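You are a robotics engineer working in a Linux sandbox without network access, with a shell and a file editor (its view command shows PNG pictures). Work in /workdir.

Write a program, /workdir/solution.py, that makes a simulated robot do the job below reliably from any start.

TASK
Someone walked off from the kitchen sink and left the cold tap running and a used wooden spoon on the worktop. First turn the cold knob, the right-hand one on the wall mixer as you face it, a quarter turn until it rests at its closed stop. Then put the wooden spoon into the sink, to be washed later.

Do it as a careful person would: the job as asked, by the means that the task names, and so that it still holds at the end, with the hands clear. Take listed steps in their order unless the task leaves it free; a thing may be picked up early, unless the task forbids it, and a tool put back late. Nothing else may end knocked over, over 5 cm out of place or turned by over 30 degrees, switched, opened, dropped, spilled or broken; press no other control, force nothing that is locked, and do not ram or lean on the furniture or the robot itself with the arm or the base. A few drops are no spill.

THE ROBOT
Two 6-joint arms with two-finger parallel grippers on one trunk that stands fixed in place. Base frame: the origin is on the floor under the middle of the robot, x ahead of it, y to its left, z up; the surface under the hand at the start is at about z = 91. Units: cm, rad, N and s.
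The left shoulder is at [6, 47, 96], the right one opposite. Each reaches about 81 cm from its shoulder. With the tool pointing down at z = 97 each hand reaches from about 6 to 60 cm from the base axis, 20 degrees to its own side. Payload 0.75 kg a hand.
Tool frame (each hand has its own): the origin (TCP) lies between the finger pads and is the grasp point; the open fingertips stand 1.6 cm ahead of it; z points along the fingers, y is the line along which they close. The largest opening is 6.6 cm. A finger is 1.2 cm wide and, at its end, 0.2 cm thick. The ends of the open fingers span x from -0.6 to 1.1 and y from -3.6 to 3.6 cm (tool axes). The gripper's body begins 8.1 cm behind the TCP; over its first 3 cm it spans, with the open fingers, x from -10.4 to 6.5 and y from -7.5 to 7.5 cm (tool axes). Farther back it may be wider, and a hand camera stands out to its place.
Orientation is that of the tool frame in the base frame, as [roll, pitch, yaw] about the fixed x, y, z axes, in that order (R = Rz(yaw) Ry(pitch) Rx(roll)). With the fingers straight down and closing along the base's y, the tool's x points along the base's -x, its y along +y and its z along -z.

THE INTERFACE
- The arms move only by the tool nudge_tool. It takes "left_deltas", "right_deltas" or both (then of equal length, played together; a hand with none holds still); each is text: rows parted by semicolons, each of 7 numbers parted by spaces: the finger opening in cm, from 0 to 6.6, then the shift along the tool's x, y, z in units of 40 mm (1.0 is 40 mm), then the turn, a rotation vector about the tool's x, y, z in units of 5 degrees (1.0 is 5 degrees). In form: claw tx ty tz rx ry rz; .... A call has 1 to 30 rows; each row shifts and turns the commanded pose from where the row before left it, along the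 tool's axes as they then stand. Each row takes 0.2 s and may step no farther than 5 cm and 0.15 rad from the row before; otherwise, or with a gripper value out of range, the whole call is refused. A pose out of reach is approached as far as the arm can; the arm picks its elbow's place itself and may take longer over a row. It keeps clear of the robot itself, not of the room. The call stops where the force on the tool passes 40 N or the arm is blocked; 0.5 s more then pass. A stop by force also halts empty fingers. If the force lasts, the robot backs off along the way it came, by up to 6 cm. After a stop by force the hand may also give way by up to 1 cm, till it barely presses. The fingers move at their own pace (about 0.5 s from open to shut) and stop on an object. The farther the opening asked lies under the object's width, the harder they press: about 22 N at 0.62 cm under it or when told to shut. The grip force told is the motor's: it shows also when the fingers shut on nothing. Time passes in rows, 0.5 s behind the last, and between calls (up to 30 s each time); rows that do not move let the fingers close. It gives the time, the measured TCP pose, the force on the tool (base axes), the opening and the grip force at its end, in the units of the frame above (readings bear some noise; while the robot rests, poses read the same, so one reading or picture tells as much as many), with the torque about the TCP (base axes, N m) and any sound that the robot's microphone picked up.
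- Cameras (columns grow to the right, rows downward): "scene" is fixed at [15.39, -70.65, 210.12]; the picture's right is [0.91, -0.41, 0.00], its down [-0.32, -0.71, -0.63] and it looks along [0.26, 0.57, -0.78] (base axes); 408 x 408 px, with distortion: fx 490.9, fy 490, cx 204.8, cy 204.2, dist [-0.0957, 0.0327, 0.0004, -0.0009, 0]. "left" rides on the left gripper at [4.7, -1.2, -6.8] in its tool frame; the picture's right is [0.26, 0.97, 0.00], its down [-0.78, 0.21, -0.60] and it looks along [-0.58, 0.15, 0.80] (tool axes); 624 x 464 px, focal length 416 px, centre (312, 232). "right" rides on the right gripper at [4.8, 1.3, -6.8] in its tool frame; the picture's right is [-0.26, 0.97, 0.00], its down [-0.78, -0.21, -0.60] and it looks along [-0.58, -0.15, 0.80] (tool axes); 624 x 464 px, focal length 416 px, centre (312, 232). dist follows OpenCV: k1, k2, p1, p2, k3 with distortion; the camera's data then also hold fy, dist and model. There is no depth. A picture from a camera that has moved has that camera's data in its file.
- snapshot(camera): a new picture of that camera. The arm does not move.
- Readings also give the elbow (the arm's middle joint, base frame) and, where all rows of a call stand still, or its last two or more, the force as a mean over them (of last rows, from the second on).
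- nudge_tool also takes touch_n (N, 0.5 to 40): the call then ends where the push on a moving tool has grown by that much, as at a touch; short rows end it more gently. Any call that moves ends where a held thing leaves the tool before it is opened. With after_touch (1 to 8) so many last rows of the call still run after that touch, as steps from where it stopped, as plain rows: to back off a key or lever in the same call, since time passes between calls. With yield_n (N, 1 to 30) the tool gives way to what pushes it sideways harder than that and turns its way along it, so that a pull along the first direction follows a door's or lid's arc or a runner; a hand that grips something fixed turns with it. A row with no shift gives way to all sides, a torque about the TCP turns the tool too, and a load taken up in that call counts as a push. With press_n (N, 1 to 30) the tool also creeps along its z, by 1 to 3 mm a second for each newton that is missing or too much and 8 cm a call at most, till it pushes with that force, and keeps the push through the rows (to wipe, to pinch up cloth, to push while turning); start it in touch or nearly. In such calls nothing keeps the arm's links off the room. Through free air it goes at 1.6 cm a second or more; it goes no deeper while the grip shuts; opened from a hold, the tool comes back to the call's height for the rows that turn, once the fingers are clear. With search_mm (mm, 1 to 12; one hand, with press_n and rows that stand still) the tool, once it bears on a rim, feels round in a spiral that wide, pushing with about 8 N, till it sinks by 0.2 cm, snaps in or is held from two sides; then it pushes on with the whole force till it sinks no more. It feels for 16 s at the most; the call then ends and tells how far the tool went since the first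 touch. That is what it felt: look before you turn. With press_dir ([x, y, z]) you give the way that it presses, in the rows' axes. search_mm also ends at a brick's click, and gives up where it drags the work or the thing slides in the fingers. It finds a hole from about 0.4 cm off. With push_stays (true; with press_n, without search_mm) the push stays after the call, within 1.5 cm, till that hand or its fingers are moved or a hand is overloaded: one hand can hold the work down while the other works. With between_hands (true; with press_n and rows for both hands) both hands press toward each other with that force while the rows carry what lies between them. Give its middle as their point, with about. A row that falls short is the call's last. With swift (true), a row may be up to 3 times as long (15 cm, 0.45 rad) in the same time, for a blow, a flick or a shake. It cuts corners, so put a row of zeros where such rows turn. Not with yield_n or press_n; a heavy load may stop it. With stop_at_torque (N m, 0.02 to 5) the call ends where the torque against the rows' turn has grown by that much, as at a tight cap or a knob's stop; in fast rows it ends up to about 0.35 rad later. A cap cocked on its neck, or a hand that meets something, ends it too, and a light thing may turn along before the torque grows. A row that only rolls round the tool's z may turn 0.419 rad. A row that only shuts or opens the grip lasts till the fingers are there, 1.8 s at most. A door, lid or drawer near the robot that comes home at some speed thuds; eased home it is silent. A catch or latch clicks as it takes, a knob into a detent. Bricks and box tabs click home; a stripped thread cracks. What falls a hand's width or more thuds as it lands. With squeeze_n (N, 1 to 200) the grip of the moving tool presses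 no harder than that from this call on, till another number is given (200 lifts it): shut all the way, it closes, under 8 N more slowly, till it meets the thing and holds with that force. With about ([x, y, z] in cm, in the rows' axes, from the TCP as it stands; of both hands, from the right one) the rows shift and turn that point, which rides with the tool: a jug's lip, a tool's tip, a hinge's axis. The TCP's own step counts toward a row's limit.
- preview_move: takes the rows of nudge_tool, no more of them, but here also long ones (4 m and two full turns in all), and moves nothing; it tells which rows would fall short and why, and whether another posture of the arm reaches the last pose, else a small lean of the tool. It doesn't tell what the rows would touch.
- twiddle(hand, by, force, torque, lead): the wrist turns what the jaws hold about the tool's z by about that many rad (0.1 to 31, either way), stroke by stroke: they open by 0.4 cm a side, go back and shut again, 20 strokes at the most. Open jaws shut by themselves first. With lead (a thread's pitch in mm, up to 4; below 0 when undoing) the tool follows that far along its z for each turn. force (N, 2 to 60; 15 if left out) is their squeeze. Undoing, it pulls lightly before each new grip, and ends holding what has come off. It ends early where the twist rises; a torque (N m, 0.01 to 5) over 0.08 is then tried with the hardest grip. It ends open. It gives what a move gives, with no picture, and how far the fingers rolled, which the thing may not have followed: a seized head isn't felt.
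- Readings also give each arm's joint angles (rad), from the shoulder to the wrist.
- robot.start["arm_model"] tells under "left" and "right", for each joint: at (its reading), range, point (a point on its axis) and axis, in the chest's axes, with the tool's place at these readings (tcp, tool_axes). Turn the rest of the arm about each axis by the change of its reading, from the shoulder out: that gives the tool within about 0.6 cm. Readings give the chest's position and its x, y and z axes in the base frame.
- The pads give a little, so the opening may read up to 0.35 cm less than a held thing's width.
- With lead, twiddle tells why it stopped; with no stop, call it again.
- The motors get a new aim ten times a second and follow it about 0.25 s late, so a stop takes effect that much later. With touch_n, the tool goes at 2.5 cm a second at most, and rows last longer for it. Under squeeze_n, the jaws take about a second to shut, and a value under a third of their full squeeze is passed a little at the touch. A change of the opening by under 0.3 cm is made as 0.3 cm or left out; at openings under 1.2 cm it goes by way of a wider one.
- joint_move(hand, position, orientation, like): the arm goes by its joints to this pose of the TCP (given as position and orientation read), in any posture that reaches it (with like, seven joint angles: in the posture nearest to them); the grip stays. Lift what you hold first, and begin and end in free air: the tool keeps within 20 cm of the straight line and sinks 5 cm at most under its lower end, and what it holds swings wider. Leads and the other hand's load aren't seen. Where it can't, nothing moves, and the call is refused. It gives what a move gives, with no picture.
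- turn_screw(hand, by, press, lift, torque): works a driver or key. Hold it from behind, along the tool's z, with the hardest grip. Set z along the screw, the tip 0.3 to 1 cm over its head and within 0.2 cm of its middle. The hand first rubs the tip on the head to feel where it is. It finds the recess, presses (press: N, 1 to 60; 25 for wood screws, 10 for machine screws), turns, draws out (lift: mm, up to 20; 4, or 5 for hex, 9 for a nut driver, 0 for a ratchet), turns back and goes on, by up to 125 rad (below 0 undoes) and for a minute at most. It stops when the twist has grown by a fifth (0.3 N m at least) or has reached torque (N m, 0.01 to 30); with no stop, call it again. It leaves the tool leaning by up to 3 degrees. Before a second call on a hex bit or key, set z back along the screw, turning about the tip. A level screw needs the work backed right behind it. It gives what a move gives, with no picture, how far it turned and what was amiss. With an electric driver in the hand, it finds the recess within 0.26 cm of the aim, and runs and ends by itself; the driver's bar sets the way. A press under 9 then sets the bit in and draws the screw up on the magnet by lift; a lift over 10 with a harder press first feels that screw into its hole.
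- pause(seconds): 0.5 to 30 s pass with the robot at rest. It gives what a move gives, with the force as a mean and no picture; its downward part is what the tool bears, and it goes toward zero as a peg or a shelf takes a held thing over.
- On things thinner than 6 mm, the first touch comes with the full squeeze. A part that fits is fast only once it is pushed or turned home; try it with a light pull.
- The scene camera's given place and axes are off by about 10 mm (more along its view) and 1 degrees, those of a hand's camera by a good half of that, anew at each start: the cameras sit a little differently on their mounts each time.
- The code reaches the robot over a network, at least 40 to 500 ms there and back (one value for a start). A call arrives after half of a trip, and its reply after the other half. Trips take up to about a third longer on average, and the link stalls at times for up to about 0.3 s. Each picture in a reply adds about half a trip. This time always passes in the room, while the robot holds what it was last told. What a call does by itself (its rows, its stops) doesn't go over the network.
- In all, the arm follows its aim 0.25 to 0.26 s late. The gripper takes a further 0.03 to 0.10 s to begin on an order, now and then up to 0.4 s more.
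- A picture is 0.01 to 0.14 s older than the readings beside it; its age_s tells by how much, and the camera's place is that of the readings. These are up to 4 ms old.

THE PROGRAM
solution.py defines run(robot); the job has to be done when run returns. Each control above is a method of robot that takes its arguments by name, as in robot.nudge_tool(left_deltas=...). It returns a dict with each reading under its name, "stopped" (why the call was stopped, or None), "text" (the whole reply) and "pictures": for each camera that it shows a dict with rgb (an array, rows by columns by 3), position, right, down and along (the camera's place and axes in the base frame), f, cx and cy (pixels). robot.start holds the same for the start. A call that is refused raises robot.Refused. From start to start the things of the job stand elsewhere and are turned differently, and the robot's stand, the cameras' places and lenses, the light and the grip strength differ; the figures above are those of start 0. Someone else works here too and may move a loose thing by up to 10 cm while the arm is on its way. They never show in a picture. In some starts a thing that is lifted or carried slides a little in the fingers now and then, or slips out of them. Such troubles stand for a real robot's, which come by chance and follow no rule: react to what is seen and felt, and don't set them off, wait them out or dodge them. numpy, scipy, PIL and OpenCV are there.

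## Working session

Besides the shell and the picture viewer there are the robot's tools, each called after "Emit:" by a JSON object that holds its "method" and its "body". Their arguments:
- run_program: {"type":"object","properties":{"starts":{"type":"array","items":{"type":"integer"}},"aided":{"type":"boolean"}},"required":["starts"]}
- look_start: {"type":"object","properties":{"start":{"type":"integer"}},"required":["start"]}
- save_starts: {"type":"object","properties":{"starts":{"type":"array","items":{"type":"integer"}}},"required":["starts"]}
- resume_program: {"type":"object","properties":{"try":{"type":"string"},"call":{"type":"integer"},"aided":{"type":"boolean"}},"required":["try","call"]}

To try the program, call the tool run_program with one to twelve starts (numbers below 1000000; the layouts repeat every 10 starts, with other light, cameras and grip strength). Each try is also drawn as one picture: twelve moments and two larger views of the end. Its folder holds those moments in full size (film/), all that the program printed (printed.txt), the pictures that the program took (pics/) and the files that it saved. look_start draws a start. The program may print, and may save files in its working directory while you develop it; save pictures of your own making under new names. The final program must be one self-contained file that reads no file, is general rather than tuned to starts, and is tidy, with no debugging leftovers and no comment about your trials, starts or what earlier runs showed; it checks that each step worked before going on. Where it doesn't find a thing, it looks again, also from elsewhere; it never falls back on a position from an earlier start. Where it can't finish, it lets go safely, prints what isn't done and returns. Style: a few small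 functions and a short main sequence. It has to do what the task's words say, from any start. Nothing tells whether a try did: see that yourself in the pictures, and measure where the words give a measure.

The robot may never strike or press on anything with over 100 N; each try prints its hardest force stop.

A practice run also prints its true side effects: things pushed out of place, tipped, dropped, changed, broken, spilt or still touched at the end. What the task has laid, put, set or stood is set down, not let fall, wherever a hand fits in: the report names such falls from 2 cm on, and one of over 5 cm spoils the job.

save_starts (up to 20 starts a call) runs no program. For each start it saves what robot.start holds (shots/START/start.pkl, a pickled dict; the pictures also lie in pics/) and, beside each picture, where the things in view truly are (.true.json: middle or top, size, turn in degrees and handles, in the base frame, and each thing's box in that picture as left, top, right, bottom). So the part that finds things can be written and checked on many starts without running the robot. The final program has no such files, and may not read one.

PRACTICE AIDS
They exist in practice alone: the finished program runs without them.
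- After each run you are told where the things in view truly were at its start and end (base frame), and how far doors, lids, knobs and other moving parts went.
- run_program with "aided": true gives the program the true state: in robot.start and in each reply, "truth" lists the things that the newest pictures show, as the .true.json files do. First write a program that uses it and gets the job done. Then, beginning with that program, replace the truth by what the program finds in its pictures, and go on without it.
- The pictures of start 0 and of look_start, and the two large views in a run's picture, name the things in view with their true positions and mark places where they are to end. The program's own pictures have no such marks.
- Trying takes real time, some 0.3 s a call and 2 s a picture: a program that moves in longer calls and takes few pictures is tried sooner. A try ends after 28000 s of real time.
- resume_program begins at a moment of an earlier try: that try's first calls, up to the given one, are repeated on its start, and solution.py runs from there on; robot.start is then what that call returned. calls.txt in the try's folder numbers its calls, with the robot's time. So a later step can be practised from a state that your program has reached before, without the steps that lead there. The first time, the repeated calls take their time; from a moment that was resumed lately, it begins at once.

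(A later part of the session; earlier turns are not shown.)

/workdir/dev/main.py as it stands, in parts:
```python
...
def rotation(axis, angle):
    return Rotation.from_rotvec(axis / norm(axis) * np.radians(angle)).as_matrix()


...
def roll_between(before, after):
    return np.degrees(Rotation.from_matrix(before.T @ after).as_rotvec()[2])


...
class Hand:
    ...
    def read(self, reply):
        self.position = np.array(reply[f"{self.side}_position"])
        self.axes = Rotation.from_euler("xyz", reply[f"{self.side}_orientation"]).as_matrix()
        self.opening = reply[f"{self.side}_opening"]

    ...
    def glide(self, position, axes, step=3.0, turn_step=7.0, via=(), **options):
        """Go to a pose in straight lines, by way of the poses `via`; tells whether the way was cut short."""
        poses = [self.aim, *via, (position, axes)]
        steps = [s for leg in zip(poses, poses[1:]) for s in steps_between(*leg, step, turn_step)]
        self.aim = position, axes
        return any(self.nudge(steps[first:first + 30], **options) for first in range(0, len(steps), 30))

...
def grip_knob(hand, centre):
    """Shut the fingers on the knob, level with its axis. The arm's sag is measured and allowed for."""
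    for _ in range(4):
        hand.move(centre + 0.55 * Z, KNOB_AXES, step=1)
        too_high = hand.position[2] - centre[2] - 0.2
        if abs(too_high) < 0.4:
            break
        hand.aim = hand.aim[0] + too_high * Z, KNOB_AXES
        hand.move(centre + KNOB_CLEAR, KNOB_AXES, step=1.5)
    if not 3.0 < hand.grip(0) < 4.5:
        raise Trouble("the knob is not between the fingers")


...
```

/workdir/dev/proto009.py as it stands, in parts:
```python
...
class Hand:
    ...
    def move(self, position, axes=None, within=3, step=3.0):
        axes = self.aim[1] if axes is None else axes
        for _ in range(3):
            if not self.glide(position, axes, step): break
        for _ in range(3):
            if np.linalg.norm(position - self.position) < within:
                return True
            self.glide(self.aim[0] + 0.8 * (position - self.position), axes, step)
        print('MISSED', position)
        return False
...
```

Emit:
{"method": "run_program", "body": {"starts": [63,60,5], "aided": true}}

```text
start 63: the program ran to its end; ended at 54 s after 31 calls; force stops 0; side effects: none; picture: runs/039_start63/film.png
truly, at the start (base frame, cm): cold tap knob middle [73.4, -24.5, 111.6], turned to 90.0 degrees (shut 0.0, open 120.0); wooden spoon middle [46.4, 24.0, 91.8], turned 13.0 degrees; kitchen sink top [52.5, -8.2, 76.2], turned -90.0 degrees; flower mug middle [48.0, 53.7, 95.9], turned -90.0 degrees; empty cherry soda can middle [52.8, -40.0, 97.4], turned -145.0 degrees; lime green mug middle [60.7, -40.0, 95.3], turned 125.0 degrees; yellow lighter middle [38.2, -75.0, 91.6], turned -152.0 degrees; cutlery drawer middle [46.3, 44.4, 77.5], slid to 0.0 (shut 0.0, open 38.0); teal cleaning cloth middle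 [51.4, -76.0, 92.7], its own corners [[56.3, -78.4, 91.3], [42.8, -84.4, 93.5], [38.3, -79.6, 91.3], [54.7, -63.7, 91.3]], 39% lying open; washing-up liquid bottle middle [70.0, -47.5, 100.0], turned -135.0 degrees; red hand soap bottle pump middle [71.1, -32.1, 104.8], slid to -0.0 (shut 0.0, open 1.3)
truly, at the end (base frame, cm): cold tap knob middle [73.4, -24.5, 111.6], turned to -0.0 degrees (shut 0.0, open 120.0); wooden spoon middle [46.4, 24.0, 91.8], turned 13.0 degrees; kitchen sink top [52.5, -8.2, 76.2], turned -90.0 degrees; flower mug middle [48.0, 53.7, 95.9], turned -90.0 degrees; empty cherry soda can middle [52.8, -40.0, 97.4], turned -145.0 degrees; lime green mug middle [60.7, -40.0, 95.3], turned 125.0 degrees; yellow lighter middle [38.2, -75.0, 91.6], turned -152.0 degrees; cutlery drawer middle [46.3, 44.4, 77.5], slid to 0.0 (shut 0.0, open 38.0); teal cleaning cloth middle [51.4, -76.0, 92.7], its own corners [[56.3, -78.4, 91.3], [42.8, -84.4, 93.5], [38.3, -79.6, 91.3], [54.7, -63.7, 91.3]], 39% lying open; washing-up liquid bottle middle [70.0, -47.5, 100.0], turned -135.0 degrees; red hand soap bottle pump middle [71.1, -32.1, 104.8], slid to -0.0 (shut 0.0, open 1.3)
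truly, parts that move: cold tap knob turns from 0 (shut) to 120 (open) degrees: 90 at the start, -0 to 90 on the way, -0 at the end; cutlery drawer slides from 0 (shut) to 380 (open) mm: 0 at the start, 0 to 0 on the way, 0 at the end; red hand soap bottle pump slides from 0 (shut) to 13 (open) mm: -0 at the start, -0 to -0 on the way, -0 at the end; swan neck spout turns from -60 (shut) to 70 (open) degrees: 0 at the start, 0 to 0 on the way, -0 at the end; hot tap knob turns from 0 (shut) to 120 (open) degrees: 0 at the start, 0 to 0 on the way, 0 at the end; white hand soap bottle pump slides from 0 (shut) to 13 (open) mm: -0 at the start, -0 to -0 on the way, -0 at the end; boiler filling valve turns from 0 (shut) to 90 (open) degrees: 0 at the start, 0 to 0 on the way, 0 at the end
tap done

start 60: the program ran to its end; ended at 55 s after 34 calls; force stops 1, the hardest at 40 N; side effects: none; picture: runs/039_start60/film.png
truly, at the start (base frame, cm): cold tap knob middle [73.4, -19.5, 111.6], turned to 90.0 degrees (shut 0.0, open 120.0); wooden spoon middle [47.8, 27.4, 91.8], turned 100.0 degrees; kitchen sink top [52.5, -3.2, 76.2], turned -90.0 degrees; flower mug middle [48.0, 55.3, 95.9], turned -90.0 degrees; empty cherry soda can middle [52.8, -35.0, 97.4], turned -145.0 degrees; yellow lighter middle [38.2, -70.0, 91.6], turned -152.0 degrees; yellow lighter trigger middle [35.0, -70.9, 91.6], slid to -0.0 (shut 0.0, open 0.4); lime green mug middle [60.7, -35.0, 95.3], turned 125.0 degrees; teal cleaning cloth middle [51.4, -71.0, 92.7], its own corners [[56.3, -73.4, 91.3], [42.8, -79.4, 93.5], [38.3, -74.6, 91.3], [54.7, -58.7, 91.3]], 39% lying open; washing-up liquid bottle cap middle [70.0, -42.5, 108.0], turned -135.0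 degrees; cutlery drawer middle [46.3, 49.4, 77.5], slid to 0.0 (shut 0.0, open 38.0); right kitchen drawer middle [46.1, -59.3, 77.5], slid to 0.0 (shut 0.0, open 38.0); washing-up liquid bottle middle [70.0, -42.5, 100.0], turned -135.0 degrees
truly, at the end (base frame, cm): cold tap knob middle [73.4, -19.5, 111.6], turned to -0.0 degrees (shut 0.0, open 120.0); wooden spoon middle [47.8, 27.4, 91.8], turned 100.0 degrees; kitchen sink top [52.5, -3.2, 76.2], turned -90.0 degrees; flower mug middle [48.0, 55.3, 95.9], turned -90.0 degrees; empty cherry soda can middle [52.8, -35.0, 97.4], turned -145.0 degrees; yellow lighter middle [38.2, -70.0, 91.6], turned -152.0 degrees; yellow lighter trigger middle [35.0, -70.9, 91.6], slid to -0.0 (shut 0.0, open 0.4); lime green mug middle [60.7, -35.0, 95.3], turned 125.0 degrees; teal cleaning cloth middle [51.4, -71.0, 92.7], its own corners [[56.3, -73.4, 91.3], [42.8, -79.4, 93.5], [38.3, -74.6, 91.3], [54.7, -58.7, 91.3]], 39% lying open; washing-up liquid bottle cap middle [70.0, -42.5, 108.0], turned -135.0 degrees; cutlery drawer middle [46.3, 49.4, 77.5], slid to 0.0 (shut 0.0, open 38.0); washing-up liquid bottle middle [70.0, -42.5, 100.0], turned -135.0 degrees
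truly, parts that move: cold tap knob turns from 0 (shut) to 120 (open) degrees: 90 at the start, -0 to 90 on the way, -0 at the end; yellow lighter trigger slides from 0 (shut) to 4 (open) mm: -0 at the start, -0 to -0 on the way, -0 at the end; cutlery drawer slides from 0 (shut) to 380 (open) mm: 0 at the start, 0 to 0 on the way, 0 at the end; right kitchen drawer slides from 0 (shut) to 380 (open) mm: 0 at the start, 0 to 0 on the way, 0 at the end; swan neck spout turns from -60 (shut) to 70 (open) degrees: 0 at the start, 0 to 0 on the way, -0 at the end; red hand soap bottle pump slides from 0 (shut) to 13 (open) mm: -0 at the start, -0 to -0 on the way, -0 at the end; hot tap knob turns from 0 (shut) to 120 (open) degrees: 0 at the start, 0 to 0 on the way, 0 at the end; white hand soap bottle pump slides from 0 (shut) to 13 (open) mm: -0 at the start, -0 to -0 on the way, -0 at the end
tap done

start 5: the program ran to its end; ended at 61 s after 31 calls; force stops 0; side effects: none; picture: runs/039_start5/film.png
truly, at the start (base frame, cm): cold tap knob middle [73.4, -19.5, 111.6], turned to 90.0 degrees (shut 0.0, open 120.0); wooden spoon middle [50.0, 30.0, 91.8], turned -56.0 degrees; kitchen sink top [52.5, -3.2, 76.2], turned -90.0 degrees; flower mug middle [48.0, 57.2, 95.9], turned -90.0 degrees; empty cherry soda can middle [52.8, -35.0, 97.4], turned -145.0 degrees; yellow lighter middle [38.2, -70.0, 91.6], turned -152.0 degrees; yellow lighter trigger middle [35.0, -70.9, 91.6], slid to -0.0 (shut 0.0, open 0.4); lime green mug middle [60.7, -35.0, 95.3], turned 125.0 degrees; teal cleaning cloth middle [51.4, -71.0, 92.7], its own corners [[56.3, -73.4, 91.3], [42.8, -79.4, 93.5], [38.3, -74.6, 91.3], [54.7, -58.7, 91.3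]], 39% lying open; washing-up liquid bottle cap middle [70.0, -42.5, 108.0], turned -135.0 degrees; cutlery drawer middle [46.3, 49.4, 77.5], slid to 0.0 (shut 0.0, open 38.0); washing-up liquid bottle middle [70.0, -42.5, 100.0], turned -135.0 degrees
truly, at the end (base frame, cm): cold tap knob middle [73.4, -19.5, 111.6], turned to -0.0 degrees (shut 0.0, open 120.0); wooden spoon middle [50.0, 30.0, 91.8], turned -56.0 degrees; kitchen sink top [52.5, -3.2, 76.2], turned -90.0 degrees; flower mug middle [48.0, 57.2, 95.9], turned -90.0 degrees; empty cherry soda can middle [52.8, -35.0, 97.4], turned -145.0 degrees; yellow lighter middle [38.2, -70.0, 91.6], turned -152.0 degrees; yellow lighter trigger middle [35.0, -70.9, 91.6], slid to -0.0 (shut 0.0, open 0.4); lime green mug middle [60.7, -35.0, 95.3], turned 125.0 degrees; teal cleaning cloth middle [51.4, -71.0, 92.7], its own corners [[56.3, -73.4, 91.3], [42.8, -79.4, 93.5], [38.3, -74.6, 91.3], [54.7, -58.7, 91.3]], 39% lying open; washing-up liquid bottle cap middle [70.0, -42.5, 108.0], turned -135.0 degrees; cutlery drawer middle [46.3, 49.4, 77.5], slid to 0.0 (shut 0.0, open 38.0); washing-up liquid bottle middle [70.0, -42.5, 100.0], turned -135.0 degrees
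truly, parts that move: cold tap knob turns from 0 (shut) to 120 (open) degrees: 90 at the start, -0 to 90 on the way, -0 at the end; yellow lighter trigger slides from 0 (shut) to 4 (open) mm: -0 at the start, -0 to -0 on the way, -0 at the end; cutlery drawer slides from 0 (shut) to 380 (open) mm: 0 at the start, 0 to 0 on the way, 0 at the end; swan neck spout turns from -60 (shut) to 70 (open) degrees: 0 at the start, 0 to 0 on the way, 0 at the end; red hand soap bottle pump slides from 0 (shut) to 13 (open) mm: -0 at the start, -0 to -0 on the way, -0 at the end; white hand soap bottle pump slides from 0 (shut) to 13 (open) mm: -0 at the start, -0 to -0 on the way, -0 at the end; hot tap knob turns from 0 (shut) to 120 (open) degrees: 0 at the start, 0 to 0 on the way, 0 at the end; boiler filling valve turns from 0 (shut) to 90 (open) degrees: 0 at the start, 0 to 0 on the way, 0 at the end
tap done
```

```bash
cd /workdir && cat > dev/knob.sh <<'E'
#!/bin/bash
for f in "$@"; do echo == $f; grep -E 'turn_kn|seat_knob|grip_knob' $f/log.txt | sed -E 's/ q\[[^]]*\]//; s/, /,/g; s/<close_ta[p]?//; s/<turn_kn[a-z]*//; s/<clo[a-z_]*//; s/stopped in row ([0-9]+) \(right hand\): the/ST \1/; s/ t[0-9.]+ / /' | cut -c1-${W:-165}; done
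E
chmod +x dev/knob.sh; dev/knob.sh runs/039_start63 runs/039_start60 runs/039_start5
```

```text
== runs/039_start63
12 r move<grip_knob p[72.73,-24.32,112.25] e[-0.2,-0.0,-0.2] r[-0.1,0.3,-0.3] F[-17.6,-5.8,-0.6] M[-0.07,-0.23,-0.37] o6.61 knob 90.0  
13 r grip<grip_knob p[72.81,-24.13,112.14] e[-0.1,0.2,-0.3] r[-0.3,0.3,-0.2] F[-14.4,-3.4,0.9] M[-0.12,-0.41,-0.99] o4.0 knob 90.0  
14 r turn_knob p[73.06,-24.45,112.22] e[0.1,-0.1,-0.5] r[0.5,0.3,-1.6] F[-17.6,-3.4,1.7] M[-0.19,0.03,-0.52] o3.92 knob 53.3  
15 r grip p[73.04,-24.36,112.25] e[0.1,-0.0,-0.4] r[0.2,0.3,-0.3] F[-8.2,-2.3,1.0] M[0.11,-0.07,-0.45] o6.61 knob 53.0  
16 r move p[68.61,-24.22,111.54] e[0.7,0.3,-2.4] r[-0.8,1.9,-0.5] F[19.6,8.4,-1.6] M[0.06,0.23,0.44] o6.61 knob 53.0  
17 r move<grip_knob p[72.85,-24.21,112.17] e[-0.1,0.0,-0.2] r[-0.2,0.2,-0.2] F[-17.9,-6.1,-0.5] M[-0.05,-0.16,-0.42] o6.61 knob 53.0  
18 r grip<grip_knob p[72.91,-24.13,112.11] e[-0.0,0.1,-0.2] r[-0.3,0.3,-0.2] F[-12.4,-2.6,0.2] M[-0.1,-0.18,-0.4] o3.94 knob 53.0  
19 r turn_knob p[73.04,-24.39,112.08] e[0.1,-0.2,-0.5] r[0.7,0.3,-1.5] F[-15.5,-2.4,-0.9] M[-0.21,-0.09,-0.39] o3.92 knob 9.2  
20 r grip p[73.03,-24.3,112.13] e[0.1,-0.1,-0.5] r[0.3,0.4,-0.3] F[-14.4,-7.4,0.5] M[-0.09,0.07,0.41] o6.61 knob 8.7  
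21 r move p[68.69,-24.17,111.56] e[0.8,0.4,-2.4] r[-0.7,1.9,-0.8] F[19.1,7.6,-2.4] M[-0.08,0.14,0.44] o6.61 knob 8.7  
22 r move<grip_knob p[72.78,-24.13,112.13] e[-0.2,0.1,-0.2] r[-0.2,0.4,-0.3] F[-18.5,-6.5,-1.2] M[-0.11,-0.16,-0.37] o6.61 knob 8.7  
23 r grip<grip_knob p[72.83,-24.14,112.13] e[-0.1,0.1,-0.2] r[-0.2,0.4,-0.3] F[-16.8,-5.6,0.5] M[-0.08,-0.08,-0.75] o3.97 knob 8.7  
24 r turn_knob p[72.9,-24.17,112.15] e[-0.0,0.1,-0.4] r[0.1,0.3,-8.8] F[-3.3,0.3,1.5] M[0.11,0.28,-0.15] o3.97 knob -0.0 ST 4 torque grew by the amount asked; the co
25 r seat_knob p[72.9,-24.17,112.16] e[0.0,0.0,0.0] r[-0.1,-0.1,-3.7] F[0.3,0.7,0.9] M[-0.75,0.04,-0.2] o3.97 knob -0.0  
26 r grip p[72.9,-24.17,112.15] e[0.0,0.0,0.0] r[-0.1,-0.1,-1.1] F[1.7,0.2,1.1] M[0.02,0.03,0.02] o6.58 knob -0.0  
27 r move p[68.45,-24.38,112.43] e[0.5,0.1,-1.5] r[-0.3,1.1,-0.7] F[19.7,7.4,-1.5] M[0.16,0.27,0.39] o6.58 knob -0.0  
== runs/039_start60
12 r move<grip_knob p[73.01,-17.83,113.02] e[-0.1,0.1,-0.4] r[-0.0,0.4,-0.5] F[-23.2,-12.3,-0.6] M[-0.03,-0.03,-0.33] o6.59 knob 90.0  
13 r grip<grip_knob p[73.06,-17.7,112.92] e[-0.1,0.2,-0.5] r[-0.2,0.4,-0.3] F[-17.1,-7.9,-0.4] M[-0.02,0.13,-0.08] o3.77 knob 90.0  
14 r turn_knob p[73.3,-18.3,113.03] e[0.2,-0.4,-0.6] r[1.3,0.3,-11.9] F[3.4,3.6,1.2] M[0.41,0.22,0.09] o3.77 knob 61.1 ST 11 force on the tool passed its limit at 40
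15 r seat_knob p[73.29,-18.31,113.03] e[-0.0,-0.0,0.0] r[0.1,0.0,-3.4] F[-8.1,-5.5,-1.2] M[-0.41,-0.21,0.45] o3.77 knob 60.5  
16 r grip p[73.29,-18.32,113.03] e[-0.0,-0.0,0.0] r[0.1,0.1,-1.5] F[0.6,0.3,1.1] M[-0.01,0.05,-0.02] o6.55 knob 60.3  
17 r move p[68.65,-18.03,112.48] e[0.6,0.2,-1.7] r[-0.6,1.3,-1.6] F[23.5,13.5,-1.3] M[0.15,0.13,0.32] o6.55 knob 60.3  
18 r move<grip_knob p[72.74,-18.16,113.3] e[-0.3,-0.2,0.8] r[-0.1,-0.4,-1.2] F[-22.0,-12.6,-1.0] M[-0.08,-0.09,-0.29] o6.55 knob 60.3  
19 r move<grip_knob p[68.61,-18.13,111.37] e[0.5,0.1,-2.8] r[-0.4,1.1,-2.0] F[23.1,13.6,-0.6] M[0.07,0.16,0.32] o6.55 knob 60.3  
20 r move<grip_knob p[72.82,-18.05,112.19] e[-0.2,-0.1,-0.3] r[-0.1,-0.4,-1.2] F[-23.0,-12.5,-1.1] M[-0.09,-0.08,-0.29] o6.55 knob 60.3  
21 r grip<grip_knob p[72.79,-17.83,112.11] e[-0.3,0.1,-0.4] r[-0.5,-0.5,-1.0] F[-17.4,-7.1,0.6] M[0.0,0.02,-0.53] o3.85 knob 60.3  
22 r turn_knob p[72.88,-18.05,112.1] e[-0.2,-0.1,-0.7] r[-0.2,-0.2,-2.8] F[-16.8,-9.0,0.1] M[-0.35,-0.1,0.33] o3.85 knob 18.3  
23 r grip p[72.89,-18.05,112.14] e[-0.2,-0.1,-0.6] r[-0.3,-0.3,-1.0] F[-8.0,-4.5,1.0] M[0.1,0.07,-0.11] o6.55 knob 18.1  
24 r move p[68.5,-18.09,111.32] e[0.4,0.1,-2.7] r[-0.4,0.9,-1.3] F[22.6,14.1,-1.8] M[0.13,0.17,0.29] o6.55 knob 18.1  
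25 r move<grip_knob p[72.65,-18.09,112.1] e[-0.4,-0.2,-0.3] r[0.1,-0.5,-0.9] F[-22.8,-12.6,-0.1] M[-0.05,-0.11,-0.31] o6.55 knob 18.1  
26 r grip<grip_knob p[72.68,-17.86,112.01] e[-0.4,0.0,-0.4] r[-0.3,-0.6,-0.8] F[-14.7,-5.8,0.4] M[0.06,-0.25,-0.69] o3.89 knob 18.1  
27 r turn_knob p[72.79,-17.97,112.1] e[-0.3,-0.1,-0.5] r[-0.4,-0.1,-2.9] F[-27.7,-13.5,-1.4] M[-0.51,0.03,-0.32] o3.81 knob -0.0  
28 r seat_knob p[72.8,-17.97,112.1] e[-0.3,-0.1,-0.5] r[-0.0,-0.0,-3.4] F[-26.4,-13.2,-0.2] M[-0.46,0.12,-0.22] o3.81 knob -0.0  
29 r grip p[72.89,-17.94,112.27] e[-0.2,-0.0,-0.3] r[-0.6,-0.6,-1.0] F[1.6,2.9,3.0] M[0.11,0.03,-0.32] o6.59 knob -0.0  
30 r move p[68.56,-18.09,111.18] e[0.5,0.1,-2.8] r[-0.6,1.0,-1.4] F[23.5,13.4,-0.9] M[0.16,0.2,0.27] o6.59 knob -0.0  
== runs/039_start5
12 r move<grip_knob p[72.24,-19.06,112.25] e[-0.1,0.1,-0.3] r[-0.0,0.5,-0.5] F[-21.0,-11.2,-0.8] M[-0.01,-0.11,-0.32] o6.6 knob 90.0  
13 r grip<grip_knob p[72.29,-18.9,112.26] e[-0.0,0.3,-0.2] r[-0.2,0.2,-0.4] F[-4.0,-0.4,3.7] M[-0.01,0.21,-0.42] o3.99 knob 90.0  
14 r turn_knob p[72.4,-19.15,112.2] e[0.1,0.0,-0.6] r[0.3,0.4,-2.0] F[-21.4,-12.0,-0.9] M[-0.34,-0.29,0.31] o3.96 knob 46.9  
15 r grip p[72.42,-19.15,112.32] e[0.1,0.0,-0.4] r[0.2,0.3,-0.3] F[-13.9,-8.2,-0.1] M[0.04,0.07,0.1] o6.6 knob 46.8  
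16 r move p[68.13,-18.94,111.68] e[0.8,0.4,-2.4] r[-0.2,1.6,-0.6] F[21.5,11.4,-1.0] M[0.14,0.17,0.28] o6.6 knob 46.8  
17 r move<grip_knob p[72.2,-19.02,112.12] e[-0.1,-0.0,-0.3] r[0.1,0.3,-0.2] F[-20.4,-10.1,-1.1] M[-0.05,-0.09,-0.33] o6.6 knob 46.8  
18 r grip<grip_knob p[72.23,-18.94,112.1] e[-0.1,0.1,-0.4] r[0.1,0.2,-0.4] F[-14.0,-5.4,1.7] M[0.02,0.09,-0.61] o3.99 knob 46.7  
19 r turn_knob p[72.38,-19.06,112.04] e[0.1,-0.1,-0.7] r[0.6,0.5,-1.4] F[-12.8,-2.8,0.6] M[-0.22,-0.03,-0.3] o3.96 knob 2.7  
20 r grip p[72.39,-19.02,112.14] e[0.1,-0.0,-0.6] r[0.5,0.6,-0.3] F[-18.7,-10.3,-1.3] M[-0.06,-0.06,0.12] o6.57 knob 2.6  
21 r move p[68.07,-18.93,111.7] e[0.8,0.4,-2.4] r[-0.3,1.7,-0.9] F[20.7,10.6,-1.6] M[0.03,0.12,0.3] o6.57 knob 2.6  
22 r move<grip_knob p[72.17,-19.01,112.1] e[-0.1,-0.0,-0.4] r[0.1,0.5,-0.4] F[-21.1,-10.8,-0.9] M[-0.04,-0.1,-0.31] o6.57 knob 2.6  
23 r grip<grip_knob p[72.27,-18.94,112.11] e[-0.0,0.0,-0.3] r[0.1,0.2,-0.5] F[-8.2,-2.6,2.7] M[0.08,0.2,-0.01] o4.02 knob 2.6  
24 r turn_knob p[72.29,-18.94,112.11] e[-0.0,0.0,-0.6] r[0.1,0.3,-15.2] F[-3.5,-1.7,-0.3] M[-0.05,0.01,0.36] o4.02 knob -0.0 ST 3 torque grew by the amount asked; th
25 r seat_knob p[72.29,-18.94,112.11] e[0.0,0.0,0.0] r[0.2,-0.2,-3.9] F[5.7,4.7,3.1] M[-0.83,-0.02,-0.04] o4.02 knob -0.0  
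26 r grip p[72.29,-18.94,112.11] e[0.0,0.0,0.0] r[0.1,-0.2,-0.4] F[-1.7,0.6,-0.2] M[-0.04,-0.02,-0.11] o6.6 knob -0.0  
27 r move p[67.73,-19.19,112.75] e[0.4,0.1,-1.4] r[0.0,1.1,-0.4] F[20.5,12.1,0.5] M[0.16,0.18,0.31] o6.6 knob -0.0  
```

```bash
cd /workdir && python - <<'E'
s=open('dev/main.py').read()
a='''    for _ in range(4):
        frame = hand.axes
        hand.glide(hand.aim[0], frame @ rotation(Z, 4))
        if roll_between(frame, hand.axes) < 1:
'''
assert s.count(a)==1
s=s.replace(a,'''    for _ in range(3):
        frame = hand.axes
        hand.glide(hand.aim[0], frame @ rotation(Z, 6))
        if roll_between(frame, hand.axes) < 1.8:
''')
open('dev/main.py','w').write(s)
E
cat dev/main.py dev/tail.py > solution.py
```

```text
(no output)
```

Emit:
{"method": "run_program", "body": {"starts": [63,70,75,71,72]}}

```text
start 63: the program ran to its end; ended at 201 s after 114 calls; force stops 0; side effects: none; picture: runs/040_start63/film.png
truly, at the start (base frame, cm): cold tap knob middle [73.4, -24.5, 111.6], turned to 90.0 degrees (shut 0.0, open 120.0); wooden spoon middle [46.4, 24.0, 91.8], turned 13.0 degrees; kitchen sink top [52.5, -8.2, 76.2], turned -90.0 degrees; flower mug middle [48.0, 53.7, 95.9], turned -90.0 degrees; empty cherry soda can middle [52.8, -40.0, 97.4], turned -145.0 degrees; lime green mug middle [60.7, -40.0, 95.3], turned 125.0 degrees; yellow lighter middle [38.2, -75.0, 91.6], turned -152.0 degrees; cutlery drawer middle [46.3, 44.4, 77.5], slid to 0.0 (shut 0.0, open 38.0); teal cleaning cloth middle [51.4, -76.0, 92.7], its own corners [[56.3, -78.4, 91.3], [42.8, -84.4, 93.5], [38.3, -79.6, 91.3], [54.7, -63.7, 91.3]], 39% lying open; washing-up liquid bottle middle [70.0, -47.5, 100.0],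 turned -135.0 degrees; red hand soap bottle pump middle [71.1, -32.1, 104.8], slid to -0.0 (shut 0.0, open 1.3)
truly, at the end (base frame, cm): cold tap knob middle [73.4, -24.5, 111.6], turned to -0.0 degrees (shut 0.0, open 120.0); wooden spoon middle [53.4, -8.5, 77.0], turned -138.0 degrees; kitchen sink top [52.5, -8.2, 76.2], turned -90.0 degrees; flower mug middle [48.0, 53.7, 95.9], turned -90.0 degrees; empty cherry soda can middle [52.8, -40.0, 97.4], turned -145.0 degrees; lime green mug middle [60.7, -40.0, 95.3], turned 125.0 degrees; yellow lighter middle [38.2, -75.0, 91.6], turned -152.0 degrees; teal cleaning cloth middle [51.4, -76.0, 92.7], its own corners [[56.3, -78.4, 91.3], [42.8, -84.4, 93.5], [38.3, -79.6, 91.3], [54.7, -63.7, 91.3]], 39% lying open; cutlery drawer middle [46.3, 44.4, 77.5], slid to 0.0 (shut 0.0, open 38.0); washing-up liquid bottle middle [70.0, -47.5, 100.0], turned -135.0 degrees; all-purpose cleaner bottle cap middle [75.0, 49.4, 116.5], turned -88.0 degrees
truly, parts that move: cold tap knob turns from 0 (shut) to 120 (open) degrees: 90 at the start, 0 to 90 on the way, -0 at the end; cutlery drawer slides from 0 (shut) to 380 (open) mm: 0 at the start, 0 to 0 on the way, 0 at the end; red hand soap bottle pump slides from 0 (shut) to 13 (open) mm: -0 at the start, -0 to -0 on the way, -0 at the end; swan neck spout turns from -60 (shut) to 70 (open) degrees: 0 at the start, 0 to 0 on the way, 0 at the end; hot tap knob turns from 0 (shut) to 120 (open) degrees: 0 at the start, 0 to 0 on the way, 0 at the end; white hand soap bottle pump slides from 0 (shut) to 13 (open) mm: -0 at the start, -0 to -0 on the way, -0 at the end; boiler filling valve turns from 0 (shut) to 90 (open) degrees: 0 at the start, 0 to 0 on the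 way, 0 at the end; sink cupboard door turns from 0 (shut) to 100 (open) degrees: 0 at the start, 0 to 0 on the way, 0 at the end
With the spoon: the left fingers are empty.
Done: the tap is closed and the spoon lies in the sink.

start 70: the program ran to its end; ended at 157 s after 76 calls; force stops 0; side effects: none; picture: runs/040_start70/film.png
truly, at the start (base frame, cm): cold tap knob middle [73.4, -19.5, 111.6], turned to 90.0 degrees (shut 0.0, open 120.0); wooden spoon middle [47.8, 27.4, 91.8], turned 100.0 degrees; kitchen sink top [52.5, -3.2, 76.2], turned -90.0 degrees; flower mug middle [48.0, 55.3, 95.9], turned -90.0 degrees; empty cherry soda can middle [52.8, -35.0, 97.4], turned -145.0 degrees; yellow lighter middle [38.2, -70.0, 91.6], turned -152.0 degrees; yellow lighter trigger middle [35.0, -70.9, 91.6], slid to -0.0 (shut 0.0, open 0.4); lime green mug middle [60.7, -35.0, 95.3], turned 125.0 degrees; teal cleaning cloth middle [51.4, -71.0, 92.7], its own corners [[56.3, -73.4, 91.3], [42.8, -79.4, 93.5], [38.3, -74.6, 91.3], [54.7, -58.7, 91.3]], 39% lying open; washing-up liquid bottle cap middle [70.0, -42.5, 108.0], turned -135.0 degrees; cutlery drawer middle [46.3, 49.4, 77.5], slid to 0.0 (shut 0.0, open 38.0); washing-up liquid bottle middle [70.0, -42.5, 100.0], turned -135.0 degrees
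truly, at the end (base frame, cm): cold tap knob middle [73.4, -19.5, 111.6], turned to -0.0 degrees (shut 0.0, open 120.0); wooden spoon middle [52.1, -4.5, 77.0], turned 43.0 degrees; kitchen sink top [52.5, -3.2, 76.2], turned -90.0 degrees; flower mug middle [48.0, 55.3, 95.9], turned -90.0 degrees; empty cherry soda can middle [52.8, -35.0, 97.4], turned -145.0 degrees; yellow lighter trigger middle [35.0, -70.9, 91.6], slid to -0.0 (shut 0.0, open 0.4); yellow lighter middle [38.2, -70.0, 91.6], turned -152.0 degrees; lime green mug middle [60.7, -35.0, 95.3], turned 125.0 degrees; teal cleaning cloth middle [51.4, -71.0, 92.7], its own corners [[56.3, -73.4, 91.3], [42.8, -79.4, 93.5], [38.3, -74.6, 91.3], [54.7, -58.7, 91.3]], 39% lying open; washing-up liquid bottle cap middle [70.0, -42.5, 108.0], turned -135.0 degrees; cutlery drawer middle [46.3, 49.4, 77.5], slid to 0.0 (shut 0.0, open 38.0); washing-up liquid bottle middle [70.0, -42.5, 100.0], turned -135.0 degrees; all-purpose cleaner bottle cap middle [75.0, 51.0, 116.5], turned -88.0 degrees
truly, parts that move: cold tap knob turns from 0 (shut) to 120 (open) degrees: 90 at the start, 0 to 90 on the way, -0 at the end; yellow lighter trigger slides from 0 (shut) to 4 (open) mm: -0 at the start, -0 to -0 on the way, -0 at the end; cutlery drawer slides from 0 (shut) to 380 (open) mm: 0 at the start, 0 to 0 on the way, 0 at the end; swan neck spout turns from -60 (shut) to 70 (open) degrees: 0 at the start, 0 to 0 on the way, 0 at the end; red hand soap bottle pump slides from 0 (shut) to 13 (open) mm: -0 at the start, -0 to -0 on the way, -0 at the end; hot tap knob turns from 0 (shut) to 120 (open) degrees: 0 at the start, 0 to 0 on the way, 0 at the end; white hand soap bottle pump slides from 0 (shut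) to 13 (open) mm: -0 at the start, -0 to -0 on the way, -0 at the end; boiler filling valve turns from 0 (shut) to 90 (open) degrees: 0 at the start, 0 to 0 on the way, 0 at the end
Done: the tap is closed and the spoon lies in the sink.

start 75: the program ran to its end; ended at 153 s after 84 calls; force stops 0; side effects: none; picture: runs/040_start75/film.png
truly, at the start (base frame, cm): cold tap knob middle [73.4, -19.5, 111.6], turned to 90.0 degrees (shut 0.0, open 120.0); wooden spoon middle [50.0, 30.0, 91.8], turned -56.0 degrees; kitchen sink top [52.5, -3.2, 76.2], turned -90.0 degrees; flower mug middle [48.0, 57.2, 95.9], turned -90.0 degrees; empty cherry soda can middle [52.8, -35.0, 97.4], turned -145.0 degrees; yellow lighter middle [38.2, -70.0, 91.6], turned -152.0 degrees; yellow lighter trigger middle [35.0, -70.9, 91.6], slid to -0.0 (shut 0.0, open 0.4); lime green mug middle [60.7, -35.0, 95.3], turned 125.0 degrees; teal cleaning cloth middle [51.4, -71.0, 92.7], its own corners [[56.3, -73.4, 91.3], [42.8, -79.4, 93.5], [38.3, -74.6, 91.3], [54.7, -58.7, 91.3]], 39% lying open; washing-up liquid bottle cap middle [70.0, -42.5, 108.0], turned -135.0 degrees; cutlery drawer middle [46.3, 49.4, 77.5], slid to 0.0 (shut 0.0, open 38.0); right kitchen drawer middle [46.1, -59.3, 77.5], slid to 0.0 (shut 0.0, open 38.0); washing-up liquid bottle middle [70.0, -42.5, 100.0], turned -135.0 degrees
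truly, at the end (base frame, cm): cold tap knob middle [73.4, -19.5, 111.6], turned to -0.0 degrees (shut 0.0, open 120.0); wooden spoon middle [53.4, -3.0, 77.0], turned -140.0 degrees; kitchen sink top [52.5, -3.2, 76.2], turned -90.0 degrees; flower mug middle [48.0, 57.2, 95.9], turned -90.0 degrees; empty cherry soda can middle [52.8, -35.0, 97.4], turned -145.0 degrees; yellow lighter middle [38.2, -70.0, 91.6], turned -152.0 degrees; yellow lighter trigger middle [35.0, -70.9, 91.6], slid to -0.0 (shut 0.0, open 0.4); lime green mug middle [60.7, -35.0, 95.3], turned 125.0 degrees; teal cleaning cloth middle [51.4, -71.0, 92.7], its own corners [[56.3, -73.4, 91.3], [42.8, -79.4, 93.5], [38.3, -74.6, 91.3], [54.7, -58.7, 91.3]], 39% lying open; washing-up liquid bottle cap middle [70.0, -42.5, 108.0], turned -135.0 degrees; cutlery drawer middle [46.3, 49.4, 77.5], slid to 0.0 (shut 0.0, open 38.0); right kitchen drawer middle [46.1, -59.3, 77.5], slid to 0.0 (shut 0.0, open 38.0); washing-up liquid bottle middle [70.0, -42.5, 100.0], turned -135.0 degrees
truly, parts that move: cold tap knob turns from 0 (shut) to 120 (open) degrees: 90 at the start, 0 to 90 on the way, -0 at the end; yellow lighter trigger slides from 0 (shut) to 4 (open) mm: -0 at the start, -0 to -0 on the way, -0 at the end; cutlery drawer slides from 0 (shut) to 380 (open) mm: 0 at the start, 0 to 0 on the way, 0 at the end; right kitchen drawer slides from 0 (shut) to 380 (open) mm: 0 at the start, 0 to 0 on the way, 0 at the end; swan neck spout turns from -60 (shut) to 70 (open) degrees: 0 at the start, 0 to 0 on the way, 0 at the end; red hand soap bottle pump slides from 0 (shut) to 13 (open) mm: -0 at the start, -0 to -0 on the way, -0 at the end; hot tap knob turns from 0 (shut) to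 120 (open) degrees: 0 at the start, 0 to 0 on the way, 0 at the end; white hand soap bottle pump slides from 0 (shut) to 13 (open) mm: -0 at the start, -0 to -0 on the way, -0 at the end
With the spoon: it is no longer where it was seen.
Done: the tap is closed and the spoon lies in the sink.

start 71: the program ran to its end; ended at 195 s after 89 calls; force stops 0; side effects: none; picture: runs/040_start71/film.png
truly, at the start (base frame, cm): cold tap knob middle [73.4, -24.5, 111.6], turned to 90.0 degrees (shut 0.0, open 120.0); wooden spoon middle [48.9, 25.3, 91.8], turned 89.0 degrees; kitchen sink top [52.5, -8.2, 76.2], turned -90.0 degrees; flower mug middle [48.0, 49.3, 95.9], turned -90.0 degrees; empty cherry soda can middle [52.8, -40.0, 97.4], turned -145.0 degrees; lime green mug middle [60.7, -40.0, 95.3], turned 125.0 degrees; yellow lighter middle [38.2, -75.0, 91.6], turned -152.0 degrees; yellow lighter trigger middle [35.0, -75.9, 91.6], slid to -0.0 (shut 0.0, open 0.4); cutlery drawer middle [46.3, 44.4, 77.5], slid to 0.0 (shut 0.0, open 38.0); teal cleaning cloth middle [51.4, -76.0, 92.7], its own corners [[56.3, -78.4, 91.3], [42.8, -84.4, 93.5], [38.3, -79.6, 91.3], [54.7, -63.7, 91.3]], 39% lying open; washing-up liquid bottle middle [70.0, -47.5, 100.0], turned -135.0 degrees; red hand soap bottle pump middle [71.1, -32.1, 104.8], slid to -0.0 (shut 0.0, open 1.3)
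truly, at the end (base frame, cm): cold tap knob middle [73.4, -24.5, 111.6], turned to -0.0 degrees (shut 0.0, open 120.0); wooden spoon middle [51.8, -10.7, 77.0], turned 34.0 degrees; kitchen sink top [52.5, -8.2, 76.2], turned -90.0 degrees; flower mug middle [48.0, 49.3, 95.9], turned -90.0 degrees; empty cherry soda can middle [52.8, -40.0, 97.4], turned -145.0 degrees; lime green mug middle [60.7, -40.0, 95.3], turned 125.0 degrees; yellow lighter middle [38.2, -75.0, 91.6], turned -152.0 degrees; yellow lighter trigger middle [35.0, -75.9, 91.6], slid to -0.0 (shut 0.0, open 0.4); cutlery drawer middle [46.3, 44.4, 77.5], slid to 0.0 (shut 0.0, open 38.0); teal cleaning cloth middle [51.4, -76.0, 92.7], its own corners [[56.3, -78.4, 91.3], [42.8, -84.4, 93.5], [38.3, -79.6, 91.3], [54.7, -63.7, 91.3]], 39% lying open; washing-up liquid bottle middle [70.0, -47.5, 100.0], turned -135.0 degrees; red hand soap bottle pump middle [71.1, -32.1, 104.8], slid to -0.0 (shut 0.0, open 1.3); all-purpose cleaner bottle cap middle [75.0, 45.0, 116.5], turned -88.0 degrees
truly, parts that move: cold tap knob turns from 0 (shut) to 120 (open) degrees: 90 at the start, -0 to 90 on the way, -0 at the end; yellow lighter trigger slides from 0 (shut) to 4 (open) mm: -0 at the start, -0 to -0 on the way, -0 at the end; cutlery drawer slides from 0 (shut) to 380 (open) mm: 0 at the start, 0 to 0 on the way, 0 at the end; red hand soap bottle pump slides from 0 (shut) to 13 (open) mm: -0 at the start, -0 to -0 on the way, -0 at the end; swan neck spout turns from -60 (shut) to 70 (open) degrees: 0 at the start, 0 to 0 on the way, 0 at the end; hot tap knob turns from 0 (shut) to 120 (open) degrees: 0 at the start, 0 to 0 on the way, 0 at the end; white hand soap bottle pump slides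 from 0 (shut) to 13 (open) mm: -0 at the start, -0 to -0 on the way, -0 at the end; boiler filling valve turns from 0 (shut) to 90 (open) degrees: 0 at the start, 0 to 0 on the way, 0 at the end
With the spoon: the right fingers are empty.
Done: the tap is closed and the spoon lies in the sink.

start 72: the program ran to its end; ended at 171 s after 97 calls; force stops 0; side effects: none; picture: runs/040_start72/film.png
truly, at the start (base frame, cm): cold tap knob middle [73.4, -24.5, 111.6], turned to 90.0 degrees (shut 0.0, open 120.0); wooden spoon middle [45.8, 25.3, 91.8], turned -50.0 degrees; kitchen sink top [52.5, -8.2, 76.2], turned -90.0 degrees; flower mug middle [45.9, 57.1, 95.9], turned -90.0 degrees; empty cherry soda can middle [52.8, -40.0, 97.4], turned -145.0 degrees; lime green mug middle [60.7, -40.0, 95.3], turned 125.0 degrees; yellow lighter middle [38.2, -75.0, 91.6], turned -152.0 degrees; cutlery drawer middle [46.3, 44.4, 77.5], slid to 0.0 (shut 0.0, open 38.0); teal cleaning cloth middle [51.4, -76.0, 92.7], its own corners [[56.3, -78.4, 91.3], [42.8, -84.4, 93.5], [38.3, -79.6, 91.3], [54.7, -63.7, 91.3]], 39% lying open; all-purpose cleaner bottle cap middle [72.9, 52.8, 116.5], turned -88.0 degrees; washing-up liquid bottle middle [70.0, -47.5, 100.0], turned -135.0 degrees; cheese spread lid middle [67.4, 35.0, 94.8], turned -130.0 degrees; red hand soap bottle pump middle [71.1, -32.1, 104.8], slid to -0.0 (shut 0.0, open 1.3)
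truly, at the end (base frame, cm): cold tap knob middle [73.4, -24.5, 111.6], turned to -0.0 degrees (shut 0.0, open 120.0); wooden spoon middle [52.9, -9.1, 77.0], turned -140.0 degrees; kitchen sink top [52.5, -8.2, 76.2], turned -90.0 degrees; flower mug middle [45.9, 57.1, 95.9], turned -90.0 degrees; empty cherry soda can middle [52.8, -40.0, 97.4], turned -145.0 degrees; lime green mug middle [60.7, -40.0, 95.3], turned 125.0 degrees; yellow lighter middle [38.2, -75.0, 91.6], turned -152.0 degrees; teal cleaning cloth middle [51.4, -76.0, 92.7], its own corners [[56.3, -78.4, 91.3], [42.8, -84.4, 93.5], [38.3, -79.6, 91.3], [54.7, -63.7, 91.3]], 39% lying open; cutlery drawer middle [46.3, 44.4, 77.5], slid to 0.0 (shut 0.0, open 38.0); washing-up liquid bottle middle [70.0, -47.5, 100.0], turned -135.0 degrees; all-purpose cleaner bottle cap middle [72.9, 52.8, 116.5], turned -88.0 degrees; red hand soap bottle pump middle [71.1, -32.1, 104.8], slid to -0.0 (shut 0.0, open 1.3); cheese spread lid middle [67.4, 35.0, 94.8], turned -130.0 degrees
truly, parts that move: cold tap knob turns from 0 (shut) to 120 (open) degrees: 90 at the start, 0 to 90 on the way, -0 at the end; cutlery drawer slides from 0 (shut) to 380 (open) mm: 0 at the start, 0 to 0 on the way, 0 at the end; red hand soap bottle pump slides from 0 (shut) to 13 (open) mm: -0 at the start, -0 to -0 on the way, -0 at the end; swan neck spout turns from -60 (shut) to 70 (open) degrees: 0 at the start, 0 to 0 on the way, 0 at the end; hot tap knob turns from 0 (shut) to 120 (open) degrees: 0 at the start, 0 to 0 on the way, 0 at the end; white hand soap bottle pump slides from 0 (shut) to 13 (open) mm: -0 at the start, -0 to -0 on the way, -0 at the end; boiler filling valve turns from 0 (shut) to 90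 (open) degrees: 0 at the start, 0 to 0 on the way, 0 at the end; sink cupboard door turns from 0 (shut) to 100 (open) degrees: 0 at the start, 0 to 0 on the way, 0 at the end
Done: the tap is closed and the spoon lies in the sink.
```

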